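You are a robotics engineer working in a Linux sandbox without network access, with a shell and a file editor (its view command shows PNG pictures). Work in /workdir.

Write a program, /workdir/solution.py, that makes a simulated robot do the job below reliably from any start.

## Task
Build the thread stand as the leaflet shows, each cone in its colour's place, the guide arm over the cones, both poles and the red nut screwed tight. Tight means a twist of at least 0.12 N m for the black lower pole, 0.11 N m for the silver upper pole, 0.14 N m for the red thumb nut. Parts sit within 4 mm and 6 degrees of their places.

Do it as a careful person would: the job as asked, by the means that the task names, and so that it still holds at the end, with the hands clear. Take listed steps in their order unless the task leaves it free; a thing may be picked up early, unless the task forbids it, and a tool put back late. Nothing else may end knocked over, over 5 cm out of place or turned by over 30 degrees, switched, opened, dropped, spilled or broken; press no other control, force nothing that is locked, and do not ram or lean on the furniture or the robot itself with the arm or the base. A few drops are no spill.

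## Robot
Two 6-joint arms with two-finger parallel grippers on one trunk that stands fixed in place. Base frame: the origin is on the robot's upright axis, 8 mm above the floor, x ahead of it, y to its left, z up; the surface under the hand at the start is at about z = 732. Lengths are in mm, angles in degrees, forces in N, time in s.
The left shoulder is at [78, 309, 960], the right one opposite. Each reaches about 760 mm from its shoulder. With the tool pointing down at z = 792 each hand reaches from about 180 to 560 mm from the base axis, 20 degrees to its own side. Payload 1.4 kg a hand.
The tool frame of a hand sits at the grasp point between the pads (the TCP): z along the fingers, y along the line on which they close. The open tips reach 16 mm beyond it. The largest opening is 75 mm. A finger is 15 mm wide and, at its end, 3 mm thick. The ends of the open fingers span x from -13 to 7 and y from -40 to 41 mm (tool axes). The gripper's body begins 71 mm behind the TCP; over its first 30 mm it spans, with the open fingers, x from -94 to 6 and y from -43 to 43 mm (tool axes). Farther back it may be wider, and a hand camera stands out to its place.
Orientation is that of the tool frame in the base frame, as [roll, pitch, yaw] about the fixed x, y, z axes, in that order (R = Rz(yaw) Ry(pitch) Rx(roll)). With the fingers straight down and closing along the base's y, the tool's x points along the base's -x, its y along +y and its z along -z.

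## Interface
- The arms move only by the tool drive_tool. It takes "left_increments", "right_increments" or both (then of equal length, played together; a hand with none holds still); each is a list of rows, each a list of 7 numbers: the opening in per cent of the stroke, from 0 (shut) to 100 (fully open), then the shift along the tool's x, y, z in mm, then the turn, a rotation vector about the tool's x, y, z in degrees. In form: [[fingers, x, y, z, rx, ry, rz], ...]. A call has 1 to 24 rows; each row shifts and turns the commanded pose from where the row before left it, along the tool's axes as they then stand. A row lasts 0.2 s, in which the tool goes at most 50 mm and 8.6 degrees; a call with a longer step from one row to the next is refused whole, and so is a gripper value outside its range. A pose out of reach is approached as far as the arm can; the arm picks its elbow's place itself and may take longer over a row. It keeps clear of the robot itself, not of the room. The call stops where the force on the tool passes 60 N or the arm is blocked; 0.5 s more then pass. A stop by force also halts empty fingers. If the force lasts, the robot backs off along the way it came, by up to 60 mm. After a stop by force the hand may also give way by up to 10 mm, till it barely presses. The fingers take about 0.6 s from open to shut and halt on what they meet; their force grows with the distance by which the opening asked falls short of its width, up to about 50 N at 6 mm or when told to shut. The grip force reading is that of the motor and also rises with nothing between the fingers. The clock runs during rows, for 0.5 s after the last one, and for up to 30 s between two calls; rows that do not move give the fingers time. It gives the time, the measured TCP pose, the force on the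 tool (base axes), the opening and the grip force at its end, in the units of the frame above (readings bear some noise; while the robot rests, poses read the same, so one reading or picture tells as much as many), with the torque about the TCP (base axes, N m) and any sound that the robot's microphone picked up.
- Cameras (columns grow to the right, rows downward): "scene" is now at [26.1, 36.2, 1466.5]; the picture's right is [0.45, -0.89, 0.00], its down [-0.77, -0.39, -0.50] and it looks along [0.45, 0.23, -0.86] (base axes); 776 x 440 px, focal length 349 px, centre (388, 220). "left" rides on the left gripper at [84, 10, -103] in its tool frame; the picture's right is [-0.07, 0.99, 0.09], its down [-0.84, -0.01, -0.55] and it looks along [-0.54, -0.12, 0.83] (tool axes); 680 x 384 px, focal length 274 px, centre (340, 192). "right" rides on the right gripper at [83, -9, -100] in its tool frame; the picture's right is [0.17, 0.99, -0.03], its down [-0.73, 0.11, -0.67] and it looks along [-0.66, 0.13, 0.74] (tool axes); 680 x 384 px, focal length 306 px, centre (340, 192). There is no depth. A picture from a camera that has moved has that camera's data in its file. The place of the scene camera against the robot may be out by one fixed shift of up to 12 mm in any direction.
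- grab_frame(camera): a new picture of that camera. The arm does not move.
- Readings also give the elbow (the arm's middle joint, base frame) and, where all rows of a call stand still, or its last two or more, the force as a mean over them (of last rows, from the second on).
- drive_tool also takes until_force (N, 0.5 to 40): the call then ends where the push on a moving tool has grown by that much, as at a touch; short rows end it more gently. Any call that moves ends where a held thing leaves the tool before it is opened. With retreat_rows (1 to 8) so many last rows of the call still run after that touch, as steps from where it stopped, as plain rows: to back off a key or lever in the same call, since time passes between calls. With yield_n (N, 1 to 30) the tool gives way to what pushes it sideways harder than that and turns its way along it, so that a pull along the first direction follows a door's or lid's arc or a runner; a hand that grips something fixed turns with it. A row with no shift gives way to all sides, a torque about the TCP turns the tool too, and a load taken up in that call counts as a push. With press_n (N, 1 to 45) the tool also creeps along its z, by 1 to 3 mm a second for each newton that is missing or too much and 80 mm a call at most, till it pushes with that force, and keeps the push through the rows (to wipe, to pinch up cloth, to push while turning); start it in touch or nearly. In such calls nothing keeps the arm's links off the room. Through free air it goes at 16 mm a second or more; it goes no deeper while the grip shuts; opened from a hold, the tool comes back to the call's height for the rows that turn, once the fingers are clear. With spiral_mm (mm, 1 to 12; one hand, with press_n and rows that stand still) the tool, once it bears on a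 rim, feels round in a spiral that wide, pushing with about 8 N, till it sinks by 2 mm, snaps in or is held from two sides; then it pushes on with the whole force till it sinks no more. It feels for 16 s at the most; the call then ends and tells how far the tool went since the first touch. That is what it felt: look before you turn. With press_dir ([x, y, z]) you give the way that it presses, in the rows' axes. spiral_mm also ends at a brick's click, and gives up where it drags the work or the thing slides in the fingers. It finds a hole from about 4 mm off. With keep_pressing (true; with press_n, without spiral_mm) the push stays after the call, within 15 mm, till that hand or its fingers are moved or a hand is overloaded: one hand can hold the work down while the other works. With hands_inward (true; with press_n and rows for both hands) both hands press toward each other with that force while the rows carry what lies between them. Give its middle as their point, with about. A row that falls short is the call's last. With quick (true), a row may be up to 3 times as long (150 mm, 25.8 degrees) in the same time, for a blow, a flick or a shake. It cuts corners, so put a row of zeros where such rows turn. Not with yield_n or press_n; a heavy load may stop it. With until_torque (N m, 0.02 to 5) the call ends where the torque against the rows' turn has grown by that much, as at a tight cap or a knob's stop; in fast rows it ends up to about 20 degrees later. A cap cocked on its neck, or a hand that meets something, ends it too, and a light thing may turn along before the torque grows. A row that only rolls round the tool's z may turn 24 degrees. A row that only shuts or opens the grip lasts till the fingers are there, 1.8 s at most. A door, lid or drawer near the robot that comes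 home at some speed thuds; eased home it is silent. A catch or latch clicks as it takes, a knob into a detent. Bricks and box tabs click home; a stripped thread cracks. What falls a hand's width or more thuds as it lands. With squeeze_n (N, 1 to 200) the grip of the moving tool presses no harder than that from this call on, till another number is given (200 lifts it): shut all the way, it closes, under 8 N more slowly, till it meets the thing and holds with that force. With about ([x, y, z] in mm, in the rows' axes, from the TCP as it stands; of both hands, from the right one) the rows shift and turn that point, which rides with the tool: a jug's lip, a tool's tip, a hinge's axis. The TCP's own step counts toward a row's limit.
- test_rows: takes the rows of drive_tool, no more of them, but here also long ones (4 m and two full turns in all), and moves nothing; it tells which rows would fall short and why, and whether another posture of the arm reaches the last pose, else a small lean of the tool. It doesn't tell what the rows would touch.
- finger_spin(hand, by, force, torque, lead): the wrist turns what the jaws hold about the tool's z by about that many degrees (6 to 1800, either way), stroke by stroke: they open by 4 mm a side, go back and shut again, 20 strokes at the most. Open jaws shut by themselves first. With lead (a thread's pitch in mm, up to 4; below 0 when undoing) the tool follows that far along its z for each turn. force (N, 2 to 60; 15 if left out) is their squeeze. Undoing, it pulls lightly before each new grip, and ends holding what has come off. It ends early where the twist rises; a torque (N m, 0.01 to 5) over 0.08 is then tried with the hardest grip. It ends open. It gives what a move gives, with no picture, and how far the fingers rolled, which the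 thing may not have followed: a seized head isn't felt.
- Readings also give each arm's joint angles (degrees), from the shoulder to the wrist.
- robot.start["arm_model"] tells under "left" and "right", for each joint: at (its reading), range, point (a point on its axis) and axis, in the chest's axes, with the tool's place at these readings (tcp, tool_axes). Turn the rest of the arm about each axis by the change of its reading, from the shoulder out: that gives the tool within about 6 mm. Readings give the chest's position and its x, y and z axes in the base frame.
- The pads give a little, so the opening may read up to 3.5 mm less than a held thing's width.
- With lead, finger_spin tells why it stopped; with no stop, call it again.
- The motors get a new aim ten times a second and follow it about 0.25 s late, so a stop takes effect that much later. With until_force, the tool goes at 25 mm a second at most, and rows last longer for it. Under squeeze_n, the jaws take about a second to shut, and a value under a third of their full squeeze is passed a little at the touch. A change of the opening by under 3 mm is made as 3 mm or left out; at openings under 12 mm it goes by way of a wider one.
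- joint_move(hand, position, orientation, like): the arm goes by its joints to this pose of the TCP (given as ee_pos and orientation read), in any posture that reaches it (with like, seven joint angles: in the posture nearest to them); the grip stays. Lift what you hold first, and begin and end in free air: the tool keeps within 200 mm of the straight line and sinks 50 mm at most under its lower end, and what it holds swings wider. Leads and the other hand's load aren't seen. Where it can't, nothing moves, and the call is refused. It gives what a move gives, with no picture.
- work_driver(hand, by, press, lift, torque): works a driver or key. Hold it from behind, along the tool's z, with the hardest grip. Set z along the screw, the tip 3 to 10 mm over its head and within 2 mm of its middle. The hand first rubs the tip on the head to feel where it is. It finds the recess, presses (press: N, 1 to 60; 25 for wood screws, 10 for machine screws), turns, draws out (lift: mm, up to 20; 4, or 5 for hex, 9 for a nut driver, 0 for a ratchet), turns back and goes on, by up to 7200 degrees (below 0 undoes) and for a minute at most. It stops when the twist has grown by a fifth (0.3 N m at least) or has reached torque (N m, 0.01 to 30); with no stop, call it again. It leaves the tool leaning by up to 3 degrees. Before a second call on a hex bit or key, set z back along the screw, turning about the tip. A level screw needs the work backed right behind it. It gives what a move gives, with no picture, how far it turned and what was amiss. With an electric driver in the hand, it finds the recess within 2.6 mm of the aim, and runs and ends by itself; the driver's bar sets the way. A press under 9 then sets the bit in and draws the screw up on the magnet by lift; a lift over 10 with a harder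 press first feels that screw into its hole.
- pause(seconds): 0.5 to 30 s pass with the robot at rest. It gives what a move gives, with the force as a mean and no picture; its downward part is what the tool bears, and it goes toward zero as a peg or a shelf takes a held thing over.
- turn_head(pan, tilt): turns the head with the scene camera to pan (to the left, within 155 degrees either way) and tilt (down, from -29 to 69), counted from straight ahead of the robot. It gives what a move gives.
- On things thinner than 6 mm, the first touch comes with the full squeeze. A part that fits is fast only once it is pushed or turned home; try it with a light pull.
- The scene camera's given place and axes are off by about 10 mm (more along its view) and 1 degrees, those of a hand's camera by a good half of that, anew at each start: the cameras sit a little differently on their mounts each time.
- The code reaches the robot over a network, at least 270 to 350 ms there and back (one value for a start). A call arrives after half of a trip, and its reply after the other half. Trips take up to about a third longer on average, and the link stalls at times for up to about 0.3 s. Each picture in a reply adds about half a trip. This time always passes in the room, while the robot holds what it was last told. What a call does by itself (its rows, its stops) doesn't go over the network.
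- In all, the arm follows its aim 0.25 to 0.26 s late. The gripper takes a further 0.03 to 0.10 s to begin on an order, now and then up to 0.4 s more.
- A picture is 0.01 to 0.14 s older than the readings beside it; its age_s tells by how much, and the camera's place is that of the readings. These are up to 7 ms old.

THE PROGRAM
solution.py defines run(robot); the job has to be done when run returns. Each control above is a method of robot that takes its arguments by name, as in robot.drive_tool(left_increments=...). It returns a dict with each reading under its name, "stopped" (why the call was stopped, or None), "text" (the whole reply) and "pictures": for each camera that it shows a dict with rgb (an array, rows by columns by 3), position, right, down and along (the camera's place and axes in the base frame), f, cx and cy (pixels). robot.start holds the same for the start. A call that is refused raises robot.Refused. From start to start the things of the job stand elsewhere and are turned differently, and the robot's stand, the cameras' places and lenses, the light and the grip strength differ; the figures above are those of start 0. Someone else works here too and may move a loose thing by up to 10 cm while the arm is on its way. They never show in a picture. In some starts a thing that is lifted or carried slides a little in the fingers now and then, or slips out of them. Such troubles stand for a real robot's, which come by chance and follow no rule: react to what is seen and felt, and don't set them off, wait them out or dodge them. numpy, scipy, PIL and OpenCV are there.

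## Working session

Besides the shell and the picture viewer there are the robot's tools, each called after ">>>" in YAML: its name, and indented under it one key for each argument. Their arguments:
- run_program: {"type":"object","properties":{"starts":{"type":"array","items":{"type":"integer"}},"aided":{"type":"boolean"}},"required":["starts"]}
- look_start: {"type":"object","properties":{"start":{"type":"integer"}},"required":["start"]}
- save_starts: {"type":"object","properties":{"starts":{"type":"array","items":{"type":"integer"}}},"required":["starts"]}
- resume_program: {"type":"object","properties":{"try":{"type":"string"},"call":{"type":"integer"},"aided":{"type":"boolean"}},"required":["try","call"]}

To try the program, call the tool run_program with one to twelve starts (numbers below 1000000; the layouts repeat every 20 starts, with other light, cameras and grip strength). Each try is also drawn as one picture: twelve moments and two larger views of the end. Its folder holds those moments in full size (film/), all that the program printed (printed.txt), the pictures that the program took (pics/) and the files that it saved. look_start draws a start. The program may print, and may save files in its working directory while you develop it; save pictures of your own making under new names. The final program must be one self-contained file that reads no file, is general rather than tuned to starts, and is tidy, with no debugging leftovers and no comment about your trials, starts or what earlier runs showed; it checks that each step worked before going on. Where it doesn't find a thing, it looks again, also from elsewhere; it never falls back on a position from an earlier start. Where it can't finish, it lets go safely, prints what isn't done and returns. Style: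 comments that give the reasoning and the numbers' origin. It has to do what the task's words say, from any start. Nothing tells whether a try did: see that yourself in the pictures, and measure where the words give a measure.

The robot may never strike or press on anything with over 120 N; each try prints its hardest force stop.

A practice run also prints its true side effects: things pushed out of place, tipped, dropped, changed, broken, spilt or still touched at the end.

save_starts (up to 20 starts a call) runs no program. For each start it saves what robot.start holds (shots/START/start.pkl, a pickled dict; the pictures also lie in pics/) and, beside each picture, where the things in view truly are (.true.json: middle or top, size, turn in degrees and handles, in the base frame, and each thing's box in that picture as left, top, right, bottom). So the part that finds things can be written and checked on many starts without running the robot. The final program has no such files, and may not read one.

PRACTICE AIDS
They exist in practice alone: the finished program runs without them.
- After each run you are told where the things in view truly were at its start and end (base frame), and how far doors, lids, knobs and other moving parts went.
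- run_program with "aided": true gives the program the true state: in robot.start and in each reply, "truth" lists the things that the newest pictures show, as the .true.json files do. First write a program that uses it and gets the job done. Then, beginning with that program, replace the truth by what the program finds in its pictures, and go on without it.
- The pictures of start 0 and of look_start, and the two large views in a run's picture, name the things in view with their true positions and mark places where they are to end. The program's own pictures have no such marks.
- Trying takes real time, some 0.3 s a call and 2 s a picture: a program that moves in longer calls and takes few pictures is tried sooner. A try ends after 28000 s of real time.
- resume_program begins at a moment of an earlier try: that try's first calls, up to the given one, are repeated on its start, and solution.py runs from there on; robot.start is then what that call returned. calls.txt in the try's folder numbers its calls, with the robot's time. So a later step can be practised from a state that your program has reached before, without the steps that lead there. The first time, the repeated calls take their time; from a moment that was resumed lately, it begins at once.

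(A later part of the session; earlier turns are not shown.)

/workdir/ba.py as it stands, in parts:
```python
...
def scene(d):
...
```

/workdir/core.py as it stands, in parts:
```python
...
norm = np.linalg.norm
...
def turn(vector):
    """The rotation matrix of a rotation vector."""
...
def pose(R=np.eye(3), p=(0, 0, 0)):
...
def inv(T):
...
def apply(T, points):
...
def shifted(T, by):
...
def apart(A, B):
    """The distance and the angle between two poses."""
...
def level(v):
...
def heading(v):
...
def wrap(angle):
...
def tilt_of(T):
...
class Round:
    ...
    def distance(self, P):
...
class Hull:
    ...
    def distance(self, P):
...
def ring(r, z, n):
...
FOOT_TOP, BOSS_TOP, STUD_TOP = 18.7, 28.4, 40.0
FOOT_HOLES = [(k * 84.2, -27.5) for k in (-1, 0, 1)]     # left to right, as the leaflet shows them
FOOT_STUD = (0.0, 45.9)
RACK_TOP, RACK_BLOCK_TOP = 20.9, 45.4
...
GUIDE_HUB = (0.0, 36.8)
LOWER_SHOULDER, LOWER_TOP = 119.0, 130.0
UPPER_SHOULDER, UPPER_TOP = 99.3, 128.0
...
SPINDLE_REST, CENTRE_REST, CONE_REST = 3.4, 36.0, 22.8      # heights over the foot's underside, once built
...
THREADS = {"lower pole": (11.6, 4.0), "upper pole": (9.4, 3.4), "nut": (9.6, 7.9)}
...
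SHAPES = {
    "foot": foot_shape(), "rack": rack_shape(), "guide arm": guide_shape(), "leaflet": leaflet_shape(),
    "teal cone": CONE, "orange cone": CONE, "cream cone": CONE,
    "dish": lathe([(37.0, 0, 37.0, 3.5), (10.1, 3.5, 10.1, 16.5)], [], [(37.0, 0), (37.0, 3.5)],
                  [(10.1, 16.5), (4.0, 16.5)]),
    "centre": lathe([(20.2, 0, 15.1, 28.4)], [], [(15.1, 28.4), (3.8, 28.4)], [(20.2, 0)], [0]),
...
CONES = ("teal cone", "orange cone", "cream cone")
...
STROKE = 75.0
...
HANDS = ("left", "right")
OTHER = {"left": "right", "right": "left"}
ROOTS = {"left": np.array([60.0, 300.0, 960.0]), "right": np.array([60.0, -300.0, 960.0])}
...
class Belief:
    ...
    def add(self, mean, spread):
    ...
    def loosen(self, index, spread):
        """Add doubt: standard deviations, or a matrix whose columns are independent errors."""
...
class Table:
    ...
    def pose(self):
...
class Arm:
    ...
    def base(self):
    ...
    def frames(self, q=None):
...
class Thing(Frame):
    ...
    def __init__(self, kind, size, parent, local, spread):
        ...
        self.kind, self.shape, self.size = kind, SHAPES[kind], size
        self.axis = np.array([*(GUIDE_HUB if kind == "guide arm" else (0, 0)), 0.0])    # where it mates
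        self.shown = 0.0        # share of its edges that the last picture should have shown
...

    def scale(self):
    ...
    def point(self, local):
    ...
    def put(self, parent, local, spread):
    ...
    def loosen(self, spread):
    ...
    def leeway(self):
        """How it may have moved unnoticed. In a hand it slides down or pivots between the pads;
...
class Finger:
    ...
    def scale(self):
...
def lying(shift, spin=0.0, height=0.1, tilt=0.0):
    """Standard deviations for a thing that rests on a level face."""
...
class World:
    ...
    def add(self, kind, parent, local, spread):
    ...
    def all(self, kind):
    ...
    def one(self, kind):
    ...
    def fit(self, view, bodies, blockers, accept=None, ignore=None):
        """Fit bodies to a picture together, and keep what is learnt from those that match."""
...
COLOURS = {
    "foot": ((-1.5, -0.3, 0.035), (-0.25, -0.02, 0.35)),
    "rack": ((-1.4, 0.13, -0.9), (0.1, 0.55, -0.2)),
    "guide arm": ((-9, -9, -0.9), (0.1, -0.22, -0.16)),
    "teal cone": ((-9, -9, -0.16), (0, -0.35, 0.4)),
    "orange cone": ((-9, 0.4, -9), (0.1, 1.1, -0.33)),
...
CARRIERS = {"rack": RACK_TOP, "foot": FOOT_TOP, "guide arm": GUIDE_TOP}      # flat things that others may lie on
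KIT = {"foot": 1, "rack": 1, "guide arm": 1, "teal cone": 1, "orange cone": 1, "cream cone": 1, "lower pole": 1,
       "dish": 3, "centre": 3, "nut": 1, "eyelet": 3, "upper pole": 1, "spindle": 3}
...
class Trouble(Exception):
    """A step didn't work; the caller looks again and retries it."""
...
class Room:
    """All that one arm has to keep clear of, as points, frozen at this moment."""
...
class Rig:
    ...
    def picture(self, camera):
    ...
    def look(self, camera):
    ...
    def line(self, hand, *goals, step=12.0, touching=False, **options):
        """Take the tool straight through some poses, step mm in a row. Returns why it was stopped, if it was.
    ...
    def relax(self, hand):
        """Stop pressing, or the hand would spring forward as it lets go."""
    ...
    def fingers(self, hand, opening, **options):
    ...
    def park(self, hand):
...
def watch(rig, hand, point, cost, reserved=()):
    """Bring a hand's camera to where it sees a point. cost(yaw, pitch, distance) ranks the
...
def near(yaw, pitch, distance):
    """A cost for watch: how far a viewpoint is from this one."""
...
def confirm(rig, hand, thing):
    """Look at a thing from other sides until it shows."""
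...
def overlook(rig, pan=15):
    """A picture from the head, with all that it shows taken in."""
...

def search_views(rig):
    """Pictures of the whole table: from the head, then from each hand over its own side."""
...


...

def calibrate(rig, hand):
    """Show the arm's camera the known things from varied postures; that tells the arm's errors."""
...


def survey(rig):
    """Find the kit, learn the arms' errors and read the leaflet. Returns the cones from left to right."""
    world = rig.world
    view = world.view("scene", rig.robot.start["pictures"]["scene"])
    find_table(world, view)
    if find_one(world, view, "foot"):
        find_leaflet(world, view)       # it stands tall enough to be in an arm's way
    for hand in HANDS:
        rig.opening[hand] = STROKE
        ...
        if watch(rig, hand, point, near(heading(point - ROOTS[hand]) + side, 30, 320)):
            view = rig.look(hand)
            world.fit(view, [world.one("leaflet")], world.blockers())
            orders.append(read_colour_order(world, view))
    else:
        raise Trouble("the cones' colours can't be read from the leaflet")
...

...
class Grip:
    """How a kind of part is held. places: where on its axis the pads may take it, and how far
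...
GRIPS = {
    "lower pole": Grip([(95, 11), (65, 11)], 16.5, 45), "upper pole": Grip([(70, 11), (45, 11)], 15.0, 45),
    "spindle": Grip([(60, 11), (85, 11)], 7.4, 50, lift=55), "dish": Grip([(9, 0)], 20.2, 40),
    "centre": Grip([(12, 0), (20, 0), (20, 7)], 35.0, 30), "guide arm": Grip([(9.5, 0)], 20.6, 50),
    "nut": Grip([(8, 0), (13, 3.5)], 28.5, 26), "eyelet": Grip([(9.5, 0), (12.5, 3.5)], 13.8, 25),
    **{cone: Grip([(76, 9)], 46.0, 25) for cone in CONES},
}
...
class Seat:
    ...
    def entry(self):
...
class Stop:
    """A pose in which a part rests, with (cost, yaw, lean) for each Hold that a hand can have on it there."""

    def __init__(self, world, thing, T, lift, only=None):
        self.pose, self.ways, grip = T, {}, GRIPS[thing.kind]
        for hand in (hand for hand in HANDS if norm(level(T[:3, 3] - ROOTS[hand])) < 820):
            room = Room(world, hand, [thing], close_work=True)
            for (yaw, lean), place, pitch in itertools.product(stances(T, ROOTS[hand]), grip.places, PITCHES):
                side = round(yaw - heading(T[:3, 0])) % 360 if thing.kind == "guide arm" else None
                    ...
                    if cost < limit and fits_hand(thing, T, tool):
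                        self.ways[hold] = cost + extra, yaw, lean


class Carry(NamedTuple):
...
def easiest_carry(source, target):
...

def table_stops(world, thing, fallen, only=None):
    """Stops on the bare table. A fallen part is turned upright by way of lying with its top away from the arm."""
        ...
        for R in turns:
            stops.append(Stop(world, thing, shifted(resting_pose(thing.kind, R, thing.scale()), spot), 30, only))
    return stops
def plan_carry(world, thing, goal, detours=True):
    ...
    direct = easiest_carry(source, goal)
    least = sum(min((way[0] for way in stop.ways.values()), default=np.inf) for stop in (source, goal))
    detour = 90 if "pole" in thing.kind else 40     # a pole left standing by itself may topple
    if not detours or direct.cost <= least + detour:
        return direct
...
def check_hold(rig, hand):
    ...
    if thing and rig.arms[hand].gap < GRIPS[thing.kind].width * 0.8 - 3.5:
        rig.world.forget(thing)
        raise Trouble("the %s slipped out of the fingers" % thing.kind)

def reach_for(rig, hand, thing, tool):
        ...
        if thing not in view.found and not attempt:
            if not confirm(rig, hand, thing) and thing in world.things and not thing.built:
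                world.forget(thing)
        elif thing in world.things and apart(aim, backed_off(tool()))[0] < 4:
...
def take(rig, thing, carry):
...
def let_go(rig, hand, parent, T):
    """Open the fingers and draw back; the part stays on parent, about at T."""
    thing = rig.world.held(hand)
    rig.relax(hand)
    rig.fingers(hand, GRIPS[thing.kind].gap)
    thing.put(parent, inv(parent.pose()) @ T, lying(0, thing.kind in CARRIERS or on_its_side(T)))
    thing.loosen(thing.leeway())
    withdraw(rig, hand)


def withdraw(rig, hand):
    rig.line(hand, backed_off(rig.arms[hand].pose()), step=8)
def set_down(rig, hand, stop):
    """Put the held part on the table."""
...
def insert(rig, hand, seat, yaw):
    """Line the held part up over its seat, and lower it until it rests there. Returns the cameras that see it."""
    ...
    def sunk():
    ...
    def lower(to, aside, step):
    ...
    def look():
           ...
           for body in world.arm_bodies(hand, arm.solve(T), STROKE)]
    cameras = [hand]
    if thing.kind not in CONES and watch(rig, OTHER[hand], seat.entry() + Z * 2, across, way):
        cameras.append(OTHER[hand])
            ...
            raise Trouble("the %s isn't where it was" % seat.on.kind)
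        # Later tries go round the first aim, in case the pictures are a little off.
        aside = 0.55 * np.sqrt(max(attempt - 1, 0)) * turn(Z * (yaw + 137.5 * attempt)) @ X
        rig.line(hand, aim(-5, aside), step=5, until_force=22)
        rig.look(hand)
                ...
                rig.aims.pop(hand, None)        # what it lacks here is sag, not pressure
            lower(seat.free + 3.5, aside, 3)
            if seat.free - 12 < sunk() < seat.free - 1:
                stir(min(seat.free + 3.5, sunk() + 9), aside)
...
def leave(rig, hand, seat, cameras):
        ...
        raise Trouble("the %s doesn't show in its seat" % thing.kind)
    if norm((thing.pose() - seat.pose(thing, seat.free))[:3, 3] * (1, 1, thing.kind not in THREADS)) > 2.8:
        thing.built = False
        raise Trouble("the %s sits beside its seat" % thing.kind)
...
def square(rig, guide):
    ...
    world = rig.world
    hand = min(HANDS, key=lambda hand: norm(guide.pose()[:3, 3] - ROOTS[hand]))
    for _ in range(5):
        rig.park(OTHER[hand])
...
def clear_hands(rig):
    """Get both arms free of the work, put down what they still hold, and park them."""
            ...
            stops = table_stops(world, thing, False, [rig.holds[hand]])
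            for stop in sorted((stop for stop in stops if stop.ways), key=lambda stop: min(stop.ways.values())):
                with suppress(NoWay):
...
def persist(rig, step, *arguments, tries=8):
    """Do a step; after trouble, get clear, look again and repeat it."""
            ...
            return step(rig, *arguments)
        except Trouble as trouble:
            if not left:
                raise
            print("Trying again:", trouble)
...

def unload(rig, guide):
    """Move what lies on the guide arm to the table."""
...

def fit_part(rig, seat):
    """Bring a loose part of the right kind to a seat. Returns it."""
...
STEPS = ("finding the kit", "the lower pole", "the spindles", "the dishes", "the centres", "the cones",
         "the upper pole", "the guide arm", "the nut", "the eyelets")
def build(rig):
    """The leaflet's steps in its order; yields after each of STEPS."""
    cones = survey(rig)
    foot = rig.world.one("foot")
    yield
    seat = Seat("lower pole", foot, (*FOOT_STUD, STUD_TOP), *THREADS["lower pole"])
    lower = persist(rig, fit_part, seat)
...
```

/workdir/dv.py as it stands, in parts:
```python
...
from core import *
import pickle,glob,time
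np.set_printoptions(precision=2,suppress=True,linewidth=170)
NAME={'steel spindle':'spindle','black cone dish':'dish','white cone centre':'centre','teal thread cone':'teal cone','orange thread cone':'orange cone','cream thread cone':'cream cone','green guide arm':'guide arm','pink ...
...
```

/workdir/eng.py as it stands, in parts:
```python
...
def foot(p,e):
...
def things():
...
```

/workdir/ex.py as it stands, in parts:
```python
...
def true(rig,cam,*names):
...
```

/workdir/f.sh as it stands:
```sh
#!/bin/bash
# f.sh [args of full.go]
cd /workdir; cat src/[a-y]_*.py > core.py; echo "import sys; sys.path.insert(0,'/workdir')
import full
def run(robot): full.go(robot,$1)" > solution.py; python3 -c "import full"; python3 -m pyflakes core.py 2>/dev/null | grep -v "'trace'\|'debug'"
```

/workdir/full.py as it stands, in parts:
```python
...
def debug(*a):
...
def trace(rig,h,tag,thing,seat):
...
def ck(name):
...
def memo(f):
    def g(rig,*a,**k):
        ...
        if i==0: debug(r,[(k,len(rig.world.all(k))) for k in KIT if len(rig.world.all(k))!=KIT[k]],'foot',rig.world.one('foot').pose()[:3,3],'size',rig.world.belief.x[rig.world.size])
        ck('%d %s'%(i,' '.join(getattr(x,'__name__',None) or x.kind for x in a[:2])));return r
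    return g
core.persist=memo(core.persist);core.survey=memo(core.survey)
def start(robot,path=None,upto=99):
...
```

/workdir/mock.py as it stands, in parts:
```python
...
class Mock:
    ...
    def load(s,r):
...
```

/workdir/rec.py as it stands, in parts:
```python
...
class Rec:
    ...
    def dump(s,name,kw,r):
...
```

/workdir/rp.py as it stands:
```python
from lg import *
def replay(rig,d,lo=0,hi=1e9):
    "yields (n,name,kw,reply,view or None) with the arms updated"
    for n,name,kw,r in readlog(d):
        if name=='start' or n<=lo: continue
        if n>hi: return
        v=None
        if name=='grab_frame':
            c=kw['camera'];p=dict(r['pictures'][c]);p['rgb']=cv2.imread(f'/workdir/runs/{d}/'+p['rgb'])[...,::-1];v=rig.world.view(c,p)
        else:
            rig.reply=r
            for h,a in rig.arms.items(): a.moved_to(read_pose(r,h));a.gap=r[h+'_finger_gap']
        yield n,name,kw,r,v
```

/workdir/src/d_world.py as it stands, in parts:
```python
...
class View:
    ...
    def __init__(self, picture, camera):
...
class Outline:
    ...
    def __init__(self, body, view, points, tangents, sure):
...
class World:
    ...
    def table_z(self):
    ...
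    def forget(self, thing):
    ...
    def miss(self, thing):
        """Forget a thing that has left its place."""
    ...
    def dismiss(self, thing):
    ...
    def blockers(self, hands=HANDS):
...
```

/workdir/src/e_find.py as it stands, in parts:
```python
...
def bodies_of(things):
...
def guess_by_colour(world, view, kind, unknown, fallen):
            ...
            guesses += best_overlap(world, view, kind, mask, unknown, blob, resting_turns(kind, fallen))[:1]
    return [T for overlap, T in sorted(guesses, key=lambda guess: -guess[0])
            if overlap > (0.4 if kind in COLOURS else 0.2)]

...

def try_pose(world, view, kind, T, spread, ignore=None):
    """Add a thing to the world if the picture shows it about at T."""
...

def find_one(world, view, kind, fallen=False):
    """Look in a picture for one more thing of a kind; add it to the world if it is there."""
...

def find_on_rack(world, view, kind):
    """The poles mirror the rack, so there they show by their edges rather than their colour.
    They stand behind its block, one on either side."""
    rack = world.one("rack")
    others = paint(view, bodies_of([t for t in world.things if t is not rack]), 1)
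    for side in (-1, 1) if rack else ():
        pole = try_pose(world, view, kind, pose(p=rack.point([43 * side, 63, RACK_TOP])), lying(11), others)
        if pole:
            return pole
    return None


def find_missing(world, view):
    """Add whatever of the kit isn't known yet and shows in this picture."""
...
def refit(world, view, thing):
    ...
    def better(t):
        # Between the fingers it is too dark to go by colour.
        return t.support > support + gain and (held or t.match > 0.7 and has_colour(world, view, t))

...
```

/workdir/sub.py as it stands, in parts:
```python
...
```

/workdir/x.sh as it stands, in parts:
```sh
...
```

View /tmp/m.jpg

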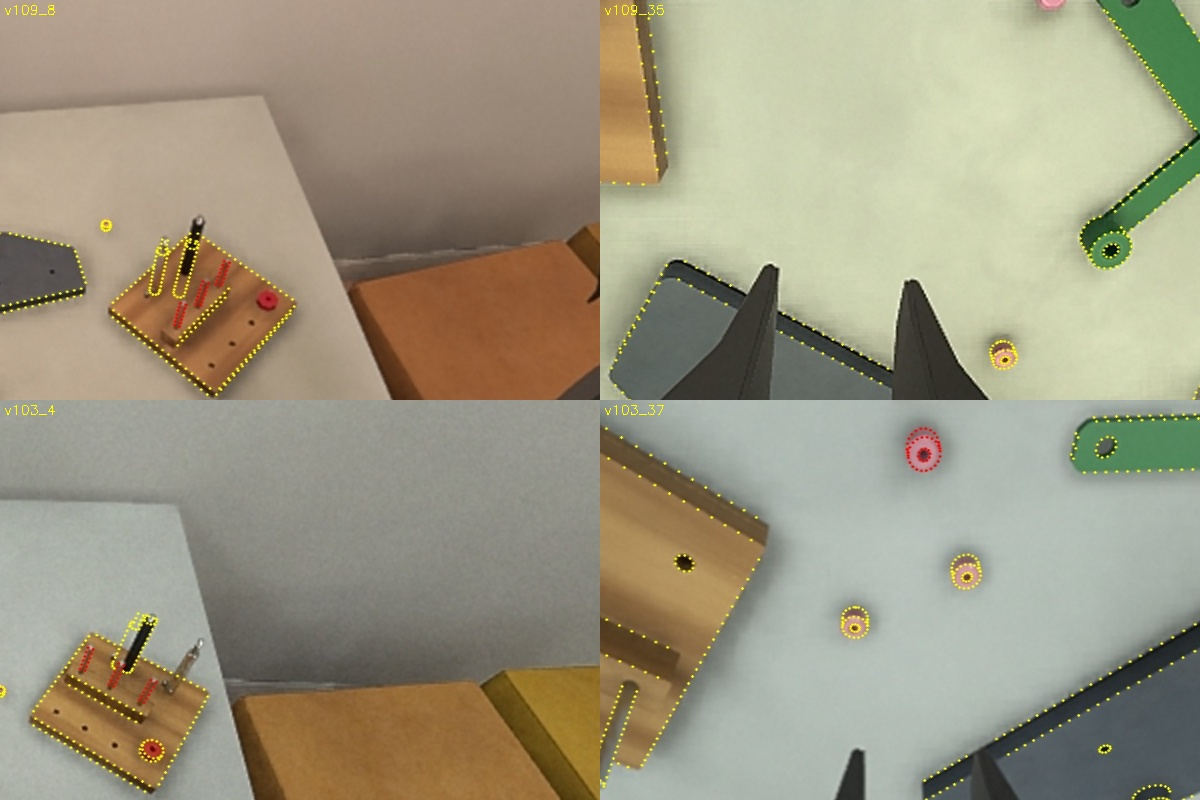

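```bash
cd /workdir && cat > p.py <<'E'
from sub import *
cut('e','def try_pose(','def find_one(','''def plausible(world, view, thing):
    middle = thing.point(thing.shape.middle)
    return (has_colour(world, view, thing) and not overlaps_others(world, thing)
            and not any(kind == thing.kind and norm(middle - place) < 15 for kind, place in world.phantoms))


def try_pose(world, view, kind, T, spread, ignore=None):
    """Add a thing to the world if the picture shows it about at T."""
    thing = world.add(kind, world.table, inv(world.table.pose()) @ T, spread)
    if world.fit(view, [thing], world.blockers(), lambda t: plausible(world, view, t), ignore):
        return thing
    world.forget(thing)
    return None


def trial(world, view, kind, T, spread, ignore=None):
    """How well try_pose would match, and at which pose. Nothing is changed."""
    before = world.belief.x.copy(), world.belief.P.copy()
    thing = try_pose(world, view, kind, T, spread, ignore)
    result = (thing.support, thing.pose()) if thing else (0.0, T)
    if thing:
        world.forget(thing)
    world.belief.x, world.belief.P = before
    return result


''')
cut('e','def find_on_rack(','def find_missing(','''def find_on_rack(world, view, kind):
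    """The poles mirror the rack, so there they show by their edges rather than their colour.
    They stand behind its block, one on either side."""
    rack = world.one("rack")
    if rack is None:
        return None
    others = paint(view, bodies_of([t for t in world.things if t is not rack]), 2)
    trials = [trial(world, view, kind, pose(p=rack.point([x, 63, RACK_TOP])), lying(11), others) for x in (-43, 43)]
    support, T = max(trials, key=lambda result: result[0])
    return try_pose(world, view, kind, T, lying(4), others) if support > 0.65 else None


''')
sub('e','''        return t.support > support + gain and (held or t.match > 0.7 and has_colour(world, view, t))''',
'''        likely = plausible if t.parent is world.table else has_colour
        return t.support > support + gain and (held or t.match > 0.7 and likely(world, view, t))''')
E
python3 p.py; ./f.sh; (python3 svall.py $(ls runs | grep 016_) > /tmp/s1.txt & python3 svall.py $(ls runs | grep 017_) > /tmp/s2.txt; wait); cat /tmp/s1.txt /tmp/s2.txt | sed 's/ [tco]\{3\}//g'
```

```text
101 4 0.88 0.00 lack [] unsteady [] [('low', 2)]
102 5 0.90 1.00 - lack [] unsteady [] []
103 4 0.99 0.00 lack [] unsteady ['dish'] [('low', 5), ('upp', 5), ('nut', 4)]
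104 3 0.98 0.00 lack [] unsteady ['spindle', 'orange cone', 'lower pole', 'dish', 'centre', 'upper pole'] []
105 4 0.99 0.00 lack [] unsteady [] [('low', 1), ('upp', 2)]
106 4 0.99 0.00 lack [] unsteady [] [('low', 8), ('upp', 7), ('nut', 6)]
107 4 0.99 0.00 lack [] unsteady ['eyelet'] [('low', 4)]
108 4 0.95 0.00 lack [] unsteady [] [('low', 4)]
109 5 1.02 0.00 lack [] unsteady ['nut', 'eyelet'] [('low', 1), ('upp', 1)]
110 4 0.98 0.00 lack [] unsteady ['centre', 'eyelet'] [('low', 2), ('upp', 1)]
111 4 0.89 0.00 lack [] unsteady [] [('low', 3)]
112 4 0.94 0.00 lack [] unsteady ['eyelet'] []
113 5 0.90 0.00 lack [] unsteady [] [('low', 2)]
114 4 1.00 0.00 lack [] unsteady [] [('low', 4), ('upp', 2), ('nut', 2)]
115 4 1.00 0.00 lack [] unsteady ['eyelet'] [('low', 3), ('upp', 5), ('nut', 4)]
116 5 0.88 0.93 lack [] unsteady ['nut'] []
117 5 0.95 0.95 - lack [] unsteady ['eyelet'] []
118 4 0.92 0.00 lack [] unsteady [] [('low', 2)]
```

```bash
cd /workdir && cat > p.py <<'E'
from sv import *
for d in sorted(x for x in os.listdir('runs') if x[:3] in ('016','017')):
    rig=resurvey(d,52);w=rig.world;w.unseen_height=0;foot=w.one('foot');stud=foot.point((*FOOT_STUD,0));rig.robot=None
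    pickle.dump(rig,open(f'/tmp/w{d[-3:]}.pkl','wb'))
    roots={h:w.arms[h].base()[:3,:3]@ROOTS[h]+w.arms[h].base()[:3,3] for h in HANDS}
    far=lambda s:min(norm(level(stud+s-r)) for r in roots.values())
    oth=[t for t in w.things if t is not foot]
    def clear(s): return min((foot.shape.distance(apply(inv(shifted(foot.pose(),s)),t.point(t.shape.cloud))/foot.scale()).min(),t.kind) for t in oth)
    S=[l*turn(Z*a)@X for l in (0,10,20,30,40) for a in range(0,360,15)]
    best=min((s for s in S if clear(s)[0]>min(8,clear(0*X)[0]-1)),key=far)
    h=min(HANDS,key=lambda h:norm(level(stud-roots[h])))
    print(d[-3:],h[0],'r %.0f'%far(0),'best %.0f'%far(best),best.round(),'%.0f %s'%clear(best),'foot yaw vs arm %.0f'%wrap(heading(foot.pose()[:3,1])-heading(stud-roots[h])),'z %.0f'%w.table_z(),flush=True)
E
python3 p.py
```

```text
101 l r 551 best 511 [-39.  10.   0.] 54 eyelet foot yaw vs arm 9 z 735
102 l r 500 best 491 [-5. 19.  0.] 9 guide arm foot yaw vs arm 12 z 735
103 l r 562 best 522 [-39.  10.   0.] 15 guide arm foot yaw vs arm 59 z 744
104 l r 562 best 522 [-35.  20.   0.] 35 centre foot yaw vs arm 41 z 740
105 r r 586 best 546 [-35. -20.   0.] 14 guide arm foot yaw vs arm -44 z 735
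106 l r 514 best 474 [-39.  10.   0.] 39 guide arm foot yaw vs arm 12 z 733
107 l r 546 best 507 [-39.  10.   0.] 15 centre foot yaw vs arm 50 z 735
108 l r 533 best 496 [-28.  28.   0.] 13 guide arm foot yaw vs arm 21 z 741
109 l r 615 best 575 [-35.  20.   0.] 8 centre foot yaw vs arm 32 z 733
110 l r 502 best 463 [-40.   0.   0.] 12 guide arm foot yaw vs arm 37 z 743
111 l r 521 best 481 [-39.  10.   0.] 50 guide arm foot yaw vs arm 22 z 743
112 l r 527 best 500 [-21.  21.   0.] 12 guide arm foot yaw vs arm 13 z 743
113 l r 571 best 544 [-35. -20.   0.] 8 guide arm foot yaw vs arm -13 z 741
114 l r 625 best 585 [-39.  10.   0.] 51 eyelet foot yaw vs arm 56 z 741
115 l r 636 best 596 [-39.  10.   0.] 62 eyelet foot yaw vs arm -1 z 746
116 r r 550 best 510 [-35. -20.   0.] 22 rack foot yaw vs arm -31 z 739
117 l r 572 best 532 [-39.  10.   0.] 40 guide arm foot yaw vs arm 11 z 737
118 l r 531 best 491 [-35.  20.   0.] 23 guide arm foot yaw vs arm 45 z 742
```

```bash
cd /workdir && cat > p.py <<'E'
from sub import *
sub('c','''np.array([*(GUIDE_HUB if kind == "guide arm" else (0, 0)), 0.0])    # where it mates''','''np.array([*{"guide arm": GUIDE_HUB, "foot": FOOT_STUD}.get(kind, (0, 0)), 0.0])     # where it mates''')
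# search
sub('e','''    return [T for overlap, T in sorted(guesses, key=lambda guess: -guess[0])
            if overlap > (0.4 if kind in COLOURS else 0.2)]''','''    last = world.missed.get(kind)       # a thing that is missed is most likely near where it was
    guesses.sort(key=lambda guess: (apart(guess[1], last[1])[0] / 800 if last else 0) - guess[0])
    return [T for overlap, T in guesses if overlap > (0.4 if kind in COLOURS else 0.2)]''')
cut('g','def search_views(','def calibrate(','''def nearest_hand(point):
    return min(HANDS, key=lambda hand: norm(point - ROOTS[hand]))


def search_views(rig, kind):
    """Pictures of the whole table: from the head, then from the hands, first where the thing was missed."""
    world = rig.world
    for pan in (15, 40, -15):
        for hand in HANDS:
            rig.park(hand)
        yield overlook(rig, pan)
    places = [world.missed[kind][1][:2, 3]] if kind in world.missed else []
    for place in places + [(x, y) for y in (550, 300, 50, -50, -250) for x in (350, 580)]:
        point = np.array([*place, world.table_z() + 110])
        hand = nearest_hand(point)
        rig.park(OTHER[hand])
        if watch(rig, hand, point, near(heading(point - ROOTS[hand]), -15, 260)):
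            yield rig.look(hand)


def look_for(rig, kind, count):
    """Search until so many things of a kind are known, standing or fallen, and each has
    shown in a close picture. Returns whether they are."""
    world, views = rig.world, search_views(rig, kind)
    while True:
        for thing in world.all(kind):
            if thing.parent is world.table and not thing.steady:
                hand = nearest_hand(thing.pose()[:3, 3])
                rig.park(OTHER[hand])
                if not confirm(rig, hand, thing):
                    world.dismiss(thing)
        if sum(t.steady or t.parent is not world.table for t in world.all(kind)) >= count:
            return True
        view = next(views, None)
        if view is None:
            world.phantoms.clear()      # one of them may have been real
            return False
        if view.found and len(world.all(kind)) < count:
            find_one(world, view, kind, fallen=True)


''')
sub('g','''    view = world.view("scene", rig.robot.start["pictures"]["scene"])
    find_table(world, view)
    if find_one(world, view, "foot"):
        find_leaflet(world, view)       # it stands tall enough to be in an arm's way
''','''    if world.table_top is None:
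        view = world.view("scene", rig.robot.start["pictures"]["scene"])
        find_table(world, view)
        if find_one(world, view, "foot"):
            find_leaflet(world, view)       # it stands tall enough to be in an arm's way
''')
sub('g','''            view = rig.look(hand)
            world.fit(view, [world.one("leaflet")], world.blockers())
            orders.append(read_colour_order(world, view))
''','''            view = rig.look(hand)
            if world.fit(view, [world.one("leaflet")], world.blockers()):
                orders.append(read_colour_order(world, view))
''')
# plan
sub('h','''    **{cone: Grip([(76, 9)], 46.0, 25) for cone in CONES},''','''    "foot": Grip([(FOOT_TOP + 5.5, 0)], 23.0, 40, lift=0), **{cone: Grip([(76, 9)], 46.0, 25) for cone in CONES},''')
sub('h','def __init__(self, world, thing, T, lift, only=None):','def __init__(self, world, thing, T, lift, only=None, reserved=()):')
sub('h','''            room = Room(world, hand, [thing], close_work=True)
            for (yaw''','''            room = Room(world, hand, [thing], True, reserved)
            for (yaw''')
sub('h','''                        self.ways[hold] = cost + extra, yaw, lean
''','''                        self.ways[hold] = cost + extra, yaw, lean
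        self.cost = min((way[0] for way in self.ways.values()), default=np.inf)
''')
sub('h','''    least = sum(min((way[0] for way in stop.ways.values()), default=np.inf) for stop in (source, goal))
''','')
sub('h','direct.cost <= least + detour','direct.cost <= source.cost + goal.cost + detour')
sub('h','def table_stops(world, thing, fallen, only=None):','def table_stops(world, thing, fallen, only=None, reserved=()):')
sub('h','''            stops.append(Stop(world, thing, shifted(resting_pose(thing.kind, R, thing.scale()), spot), 30, only))''',
'''            T = shifted(resting_pose(thing.kind, R, thing.scale()), spot)
            stops.append(Stop(world, thing, T, 30, only, reserved))''')
# skills
sub('i','''        rig.world.forget(thing)
        raise Trouble("the %s slipped''','''        thing.put(rig.world.table, pose(p=level(thing.pose()[:3, 3])), np.zeros(6))
        rig.world.miss(thing)
        raise Trouble("the %s slipped''')
sub('i','''thing in world.things and not thing.built:
                world.forget(thing)''','''thing in world.things and thing.parent is world.table:
                world.dismiss(thing)''')
sub('i','''        # Later tries go round the first aim, in case the pictures are a little off.
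        aside = 0.55 * np.sqrt(max(attempt - 1, 0)) * turn(Z * (yaw + 137.5 * attempt)) @ X
''','''        # A part that lands on the rim skates forward as the wrist bends, so aim short of the hole.
        # Later tries go round that aim, in case the pictures are a little off.
        aside = -ahead * (1.1 if attempt or thing.kind == "eyelet" else 0.6)
        aside += 0.6 * np.sqrt(max(attempt - 1, 0)) * turn(Z * 137.5 * attempt) @ ahead
''')
sub('i','''    cameras = [hand]
''','''    cameras, ahead = [hand], turn(Z * yaw) @ X
''')
sub('i','''            lower(seat.free + 3.5, aside, 3)
''','''            lower(seat.free + 3.5, aside - ahead, 3)
''')
sub('i','''        rig.relax(hand)
        look()
        trace(rig, hand, "rest", thing, seat)
        beside = norm(level(seat.entry() - thing.point(thing.axis))) * (seat.free < 10)
        if -np.clip(0.45 * seat.free, 1.3, 3) < sunk() - seat.free < 2.5 + 0.1 * seat.free and beside < 2:
''','''        rig.relax(hand)
        if seat.on.kind == "guide arm":
            seat.on.loosen(0.1 * seat.on.leeway()[:, 5:])       # the poles twist a little under a push
        look()
        trace(rig, hand, "rest", thing, seat)
        beside = norm(level(seat.entry() - thing.point(thing.axis))) > max(2, 0.8 * seat.free)
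        if -np.clip(0.6 * seat.free, 1.3, 3) < sunk() - seat.free < 2.5 + 0.1 * seat.free and not beside:
''')
sub('i','''    if norm((thing.pose() - seat.pose(thing, seat.free))[:3, 3] * (1, 1, thing.kind not in THREADS)) > 2.8:
''','''    off = norm((thing.pose() - seat.pose(thing, seat.free))[:3, 3] * (1, 1, thing.kind not in THREADS))
    if off > max(2.8, seat.free - 1):
''')
sub('i','''    hand = min(HANDS, key=lambda hand: norm(guide.pose()[:3, 3] - ROOTS[hand]))
''','''    hand = nearest_hand(guide.pose()[:3, 3])
''')
sub('j','key=lambda stop: min(stop.ways.values()))','key=lambda stop: stop.cost)')
cut('j','def unload(','def fit_part(','''def set_aside(rig, thing, reserved=()):
    """Move a loose part to a free place on the table."""
    source = Stop(rig.world, thing, thing.pose(), 30)
    stops = table_stops(rig.world, thing, tilt_of(thing.pose()) > 15, reserved=reserved)
    carry = min((easiest_carry(source, stop) for stop in stops), key=lambda carry: carry.cost, default=None)
    if carry is None or carry.hold is None:
        raise Trouble("no hand can set the %s aside" % thing.kind)
    debug("aside", thing.kind, thing.pose()[:3, 3], carry.hold, carry.target.pose[:3, 2:].T)
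    take(rig, thing, carry)
    set_down(rig, carry.hold.hand, carry.target)


def loose_parts(world):
    return [t for t in world.things if t.parent is world.table and t.kind in GRIPS and t.kind != "foot"]


def unload(rig, carrier):
    """Move what lies on the guide arm or the foot to the table."""
    for thing in loose_parts(rig.world):
        if thing in rig.world.things and thing.kind not in CARRIERS:
            if carrier.shape.distance(apply(inv(carrier.pose()), thing.point(thing.shape.cloud))).min() < 2:
                set_aside(rig, thing)


FARTHEST_STUD = 600     # mm from a shoulder; by the arm's model, the top of the stand is out of reach beyond 630
FOOT_LEEWAY = 38        # mm that the foot may be slid: well inside the 5 cm that the task allows


def draw_foot_closer(rig, origin):
    """Slide a foot that stands too far away toward the nearer arm, by its boss."""
    world, foot = rig.world, rig.world.one("foot")
    T = foot.pose()
    root = rig.arms[nearest_hand(foot.point(foot.axis))].frames()[0, :3, 3]
    away = level(foot.point(foot.axis) - root)
    others = np.vstack([t.point(t.shape.cloud) for t in world.things if t is not foot])
    shifts = [np.zeros(3)] + [shift for length in (20, 30, FOOT_LEEWAY - 2) for shift in ring(length, 0, 24)
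                              if norm(level(T[:3, 3] + shift - origin)) < FOOT_LEEWAY
                              and foot.shape.distance(apply(inv(shifted(T, shift)), others) / foot.scale()).min() > 10]
    shift = min(shifts, key=lambda shift: norm(away + shift))
    if norm(away) < FARTHEST_STUD or norm(away + shift) > norm(away) - 12:
        return
    carry = easiest_carry(Stop(world, foot, T, 0), Stop(world, foot, shifted(T, shift), 0))
    if carry.hold:
        hand = carry.hold.hand
        debug("draw", norm(away), shift, carry.hold)
        take(rig, foot, carry)
        rig.line(hand, shifted(rig.arms[hand].pose(), shift), step=3, touching=True)
        let_go(rig, hand, world.table, shifted(T, level(foot.pose()[:3, 3] - T[:3, 3])))
        rig.park(hand)
        overlook(rig)
        if not confirm(rig, hand, foot):
            raise Trouble("the foot doesn't show where it was slid to")
        debug("drawn", foot.pose()[:3, 3] - T[:3, 3], apart(T, foot.pose()))


def stand_before(foot, kind):
    """The bodies of the stand as far as it may be built when a part of this kind is fetched."""
    upper = BOSS_TOP + LOWER_SHOULDER
    stages = [("lower pole", [FOOT_STUD], BOSS_TOP), ("spindle", FOOT_HOLES, SPINDLE_REST),
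              ("dish", FOOT_HOLES, FOOT_TOP), (CONES[0], FOOT_HOLES, CONE_REST), ("upper pole", [FOOT_STUD], upper),
              ("guide arm", [np.subtract(FOOT_STUD, GUIDE_HUB)], upper + UPPER_SHOULDER)]
    count = {"lower pole": 0, "spindle": 2, "dish": 3, "centre": 3, "guide arm": 5, "nut": 6, "eyelet": 6}.get(kind, 4)
    return [(SHAPES[part], pose(foot.pose()[:3, :3], foot.point((*at, z))), foot.scale())
            for part, places, z in stages[:count] for at in places]


def clear_site(rig):
    """Bring forward the parts that the growing stand would shut in."""
    world, foot = rig.world, rig.world.one("foot")
    unload(rig, foot)
    for thing in loose_parts(world):
        if thing in world.things and norm(thing.point(thing.axis) - foot.point(foot.axis)) < 260:
            stand = stand_before(foot, thing.kind)
            later = Stop(world, thing, thing.pose(), 30, reserved=stand).cost
            if later > 45 and later > Stop(world, thing, thing.pose(), 30).cost + 35:
                set_aside(rig, thing, stand)


''')
sub('j','''    cones = survey(rig)
    foot = rig.world.one("foot")
    yield
''','''    cones = persist(rig, survey, tries=3)
    foot = rig.world.one("foot")
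    persist(rig, draw_foot_closer, foot.pose()[:3, 3], tries=3)
    persist(rig, clear_site, tries=4)
    yield
''')
sub('j','''    except Trouble as trouble:
        print("Stopped because %s. Not done: %s." % (trouble, ", ".join(STEPS[done:])))
''','''    except Exception as error:      # whatever it is, the hands have to be got clear
        print("Stopped: %s. Not done: %s." % (error, ", ".join(STEPS[done:])))
''')
sub('full.py','core.persist=memo(core.persist);core.survey=memo(core.survey)','core.persist=memo(core.persist)')
sub('full.py',"getattr(x,'__name__',None) or x.kind for","getattr(x,'__name__',None) or getattr(x,'kind','') for")
E
python3 p.py; ./f.sh; cat > p.py <<'E'
from dv import *
for s in sys.argv[1:]:
    rig=pickle.load(open(f'/tmp/w{s}.pkl','rb'));w=rig.world;foot=w.one('foot');foot.axis=np.array([*FOOT_STUD,0.]);t0=time.process_time();o=[]
    for t in w.things: t.shape=SHAPES[t.kind]
    for t in loose_parts(w):
        if norm(t.point(t.axis) - foot.point(foot.axis)) < 260:
            later=Stop(w,t,t.pose(),30,reserved=stand_before(foot,t.kind)).cost
            if later>30: o.append('%s %.0f>%.0f'%(t.kind,Stop(w,t,t.pose(),30).cost,later))
    print(s,'%.0fs'%(time.process_time()-t0),o,'foot %.0f'%Stop(w,foot,foot.pose(),0).cost,flush=True)
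E
(python3 p.py $(seq 101 109) > /tmp/s1.txt 2>&1 & python3 p.py $(seq 110 118) > /tmp/s2.txt 2>&1; wait); cat /tmp/s1.txt /tmp/s2.txt
```

```text
Traceback (most recent call last):
  File "/workdir/p.py", line 2, in <module>
    for s in sys.argv[1:]:
             ^^^
NameError: name 'sys' is not defined. Did you forget to import 'sys'?
Traceback (most recent call last):
  File "/workdir/p.py", line 2, in <module>
    for s in sys.argv[1:]:
             ^^^
NameError: name 'sys' is not defined. Did you forget to import 'sys'?
```

```bash
cd /workdir && sed -i 's/^import pickle,glob,time/import pickle,glob,time,sys/' dv.py; (python3 p.py $(seq 101 109) > /tmp/s1.txt 2>&1 & python3 p.py $(seq 110 118) > /tmp/s2.txt 2>&1; wait); cat /tmp/s1.txt /tmp/s2.txt
```

```text
101 3s ['eyelet 1>38'] foot 0
102 12s [] foot 0
103 2s [] foot 0
104 10s [] foot 0
105 7s [] foot 1
106 6s [] foot 0
107 12s [] foot 0
108 8s [] foot 0
109 11s [] foot 2
110 5s [] foot 1
111 9s [] foot 0
112 10s ['eyelet 1>60'] foot 1
113 9s ['teal cone 5>31', 'eyelet 65>inf', 'eyelet 12>inf'] foot 1
114 6s [] foot 3
115 8s ['eyelet 61>61'] foot 3
116 8s [] foot 0
117 7s ['centre 12>72'] foot 0
118 5s [] foot 1
```

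```bash
cd /workdir && python3 - <<'E'
import json,glob
for s in (7,27):
    for f in glob.glob(f'shots/{s}/pics/*scene.true.json'):
        d=json.load(open(f));T=d if isinstance(d,list) else d.get('things',d)
        for t in T:
            if 'eyelet' in t['name'] or 'guide' in t['name']: print(s,t)
E
cat rp.py lg.py; grep -h "leaves\|left the\|slip\|thud" runs/01[67]*/d/out.txt | head
```

```text
7 {'name': 'green guide arm', 'centre': [397.0, 75.0, 740.0], 'size': [200.0, 97.0, 20.0], 'yaw': -103.0, 'tilt': 0, 'foot_top_z': [730.0, 750.0], 'box': [397, 220, 462, 271]}
7 {'name': 'pink thread eyelet', 'centre': [410.0, 29.0, 737.0], 'size': [15.0, 15.0, 14.0], 'yaw': 107.0, 'tilt': 180, 'foot_top_z': [730.0, 744.0]}
7 {'name': 'pink thread eyelet', 'centre': [338.0, -146.0, 737.0], 'size': [15.0, 15.0, 14.0], 'yaw': 4.0, 'tilt': 0, 'foot_top_z': [730.0, 744.0], 'box': [509, 285, 516, 292]}
7 {'name': 'pink thread eyelet', 'centre': [636.0, -104.0, 737.0], 'size': [15.0, 15.0, 14.0], 'yaw': 71.0, 'tilt': 0, 'foot_top_z': [730.0, 744.0]}
27 {'name': 'green guide arm', 'centre': [397.0, 75.0, 740.0], 'size': [200.0, 97.0, 20.0], 'yaw': -103.0, 'tilt': 0, 'foot_top_z': [730.0, 750.0], 'box': [381, 213, 446, 262]}
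27 {'name': 'pink thread eyelet', 'centre': [432.0, 35.0, 737.0], 'size': [15.0, 15.0, 14.0], 'yaw': 103.0, 'tilt': 54, 'foot_top_z': [725.0, 749.0]}
27 {'name': 'pink thread eyelet', 'centre': [338.0, -146.0, 737.0], 'size': [15.0, 15.0, 14.0], 'yaw': 4.0, 'tilt': 0, 'foot_top_z': [730.0, 744.0], 'box': [491, 274, 498, 280]}
from lg import *
def replay(rig,d,lo=0,hi=1e9):
    "yields (n,name,kw,reply,view or None) with the arms updated"
    for n,name,kw,r in readlog(d):
        if name=='start' or n<=lo: continue
        if n>hi: return
        v=None
        if name=='grab_frame':
            c=kw['camera'];p=dict(r['pictures'][c]);p['rgb']=cv2.imread(f'/workdir/runs/{d}/'+p['rgb'])[...,::-1];v=rig.world.view(c,p)
        else:
            rig.reply=r
            for h,a in rig.arms.items(): a.moved_to(read_pose(r,h));a.gap=r[h+'_finger_gap']
        yield n,name,kw,r,v
from dv import *
import sys
def readlog(d):
    f=open(f'/workdir/runs/{d}/d/log.pkl','rb');L=[]
    while True:
        try: L.append(pickle.load(f))
        except EOFError: return L
def follow(logs,h,lo=0,hi=1e9):
    C=None
    for n,name,kw,r in logs:
        if name=='start':
            if C is None: C=read_pose(r,h)
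            continue
        if name=='grab_frame': continue
        rows=kw.get(h+'_increments',[])
        for row in rows: C=C@pose(turn(row[4:]),row[1:4])
        T=read_pose(r,h)
        if lo<=n<=hi and (rows or name=='pause'): print(n,name[:5],len(rows),'q',joints_for(h,T),'q-cmd',joints_for(h,T)-joints_for(h,C),'p-cmd',T[:3,3]-C[:3,3])
if __name__=='__main__':
    follow(sum([readlog(d) for d in sys.argv[1].split(',')],[]),sys.argv[2],*map(int,sys.argv[3:]))
1216   > stopped in row 3 (left hand): the held thing left the tool; the commanded pose is now the measured one
422   > heard: thud | stopped in row 16 (left hand): the held thing left the tool; the commanded pose is now the measured one
422 !! Trying again: the left arm was stopped: stopped in row 16 (left hand): the held thing left the tool; the commanded pose is now the measured one
```

```bash
cd /workdir && cat > drop.py <<'E'
"""practice: drop parts on purpose, to gather pictures of fallen ones"""
import sys; sys.path.insert(0,'/workdir')
from dv import *
import full,core
from full import debug,ck
def truths(rig,kind):
    r=rig.robot.grab_frame(camera='scene');return [t for t in r.get('truth',[]) if NAME.get(t['name'])==kind]
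def closeups(rig,t):
    p=np.array(t['centre']);h=nearest_hand(p);rig.park(OTHER[h]);ck('close %s %s tilt %s yaw %s'%(NAME[t['name']],t['centre'],t['tilt'],t['yaw']))
    for side,pitch in ((35,15),(-35,15),(0,-15)):
        if watch(rig,h,p+Z*15,near(heading(p-ROOTS[h])+side,pitch,210)): rig.picture(h)
def dropit(rig,kind,rnd):
    w=rig.world;things=[t for t in w.all(kind) if tilt_of(t.pose())<5];thing=things[rnd.integers(len(things))]
    src=Stop(w,thing,thing.pose(),GRIPS[kind].lift)
    if not src.ways: return
    hold=min(src.ways,key=src.ways.get);h=hold.hand;a=thing.pose()[:3,3]
    take(rig,thing,Carry(0,hold,src,None))
    for i in range(5):
        s=rnd.uniform(0.1,0.8);T=shifted(rig.arms[h].pose(),s*level(w.one('foot').pose()[:3,3]-a)+Z*rnd.uniform(20,150)-X*rnd.uniform(0,60))
        try: rig.go(h,T);break
        except NoWay: pass
    debug('DROP',kind,thing.pose()[:3,3]-Z*w.table_z());rig.fingers(h,STROKE)
    thing.put(w.table,pose(p=level(thing.pose()[:3,3])),np.zeros(6));w.miss(thing);clear_hands(rig);return True
def go(robot):
    rig=full.start(robot,None,3);w=rig.world
    try:
        for _ in core.build(rig): pass
    except full.Enough: pass
    except Exception as e: debug('FAILED',full.traceback.format_exc()[-900:]);return
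    rnd=np.random.default_rng(int(w.table_z()*1000));clear_hands(rig)
    for t in truths(rig,'eyelet'):
        if t['tilt']>10: closeups(rig,t)
    for kind in ['eyelet','nut','centre','spindle','dish',CONES[rnd.integers(3)],('upper pole','lower pole')[rnd.integers(2)],'guide arm']:
        try:
            clear_hands(rig);old=[t['centre'] for t in truths(rig,kind)];overlook(rig)
            if not dropit(rig,kind,rnd): continue
            before=list(w.things);new=[t for t in truths(rig,kind) if all(norm(np.subtract(t['centre'],o))>4 for o in old)]
            debug('TRUTH',kind,[(t['centre'],t['tilt'],t['yaw']) for t in new])
            for t in new[:1]:
                if t['centre'][2]>700: closeups(rig,t)
            ok=look_for(rig,kind,KIT[kind])
            debug('FOUND',kind,ok,[(t.point(t.shape.middle).round().tolist(),round(tilt_of(t.pose()))) for t in w.all(kind) if t not in before])
        except Exception as e: debug('FAILED',full.traceback.format_exc()[-400:])
    clear_hands(rig);ck('end')
E
./x.sh <<'E'
import drop
def run(robot): drop.go(robot)
E
python3 -c "import drop"
```

```text
(no output)
```

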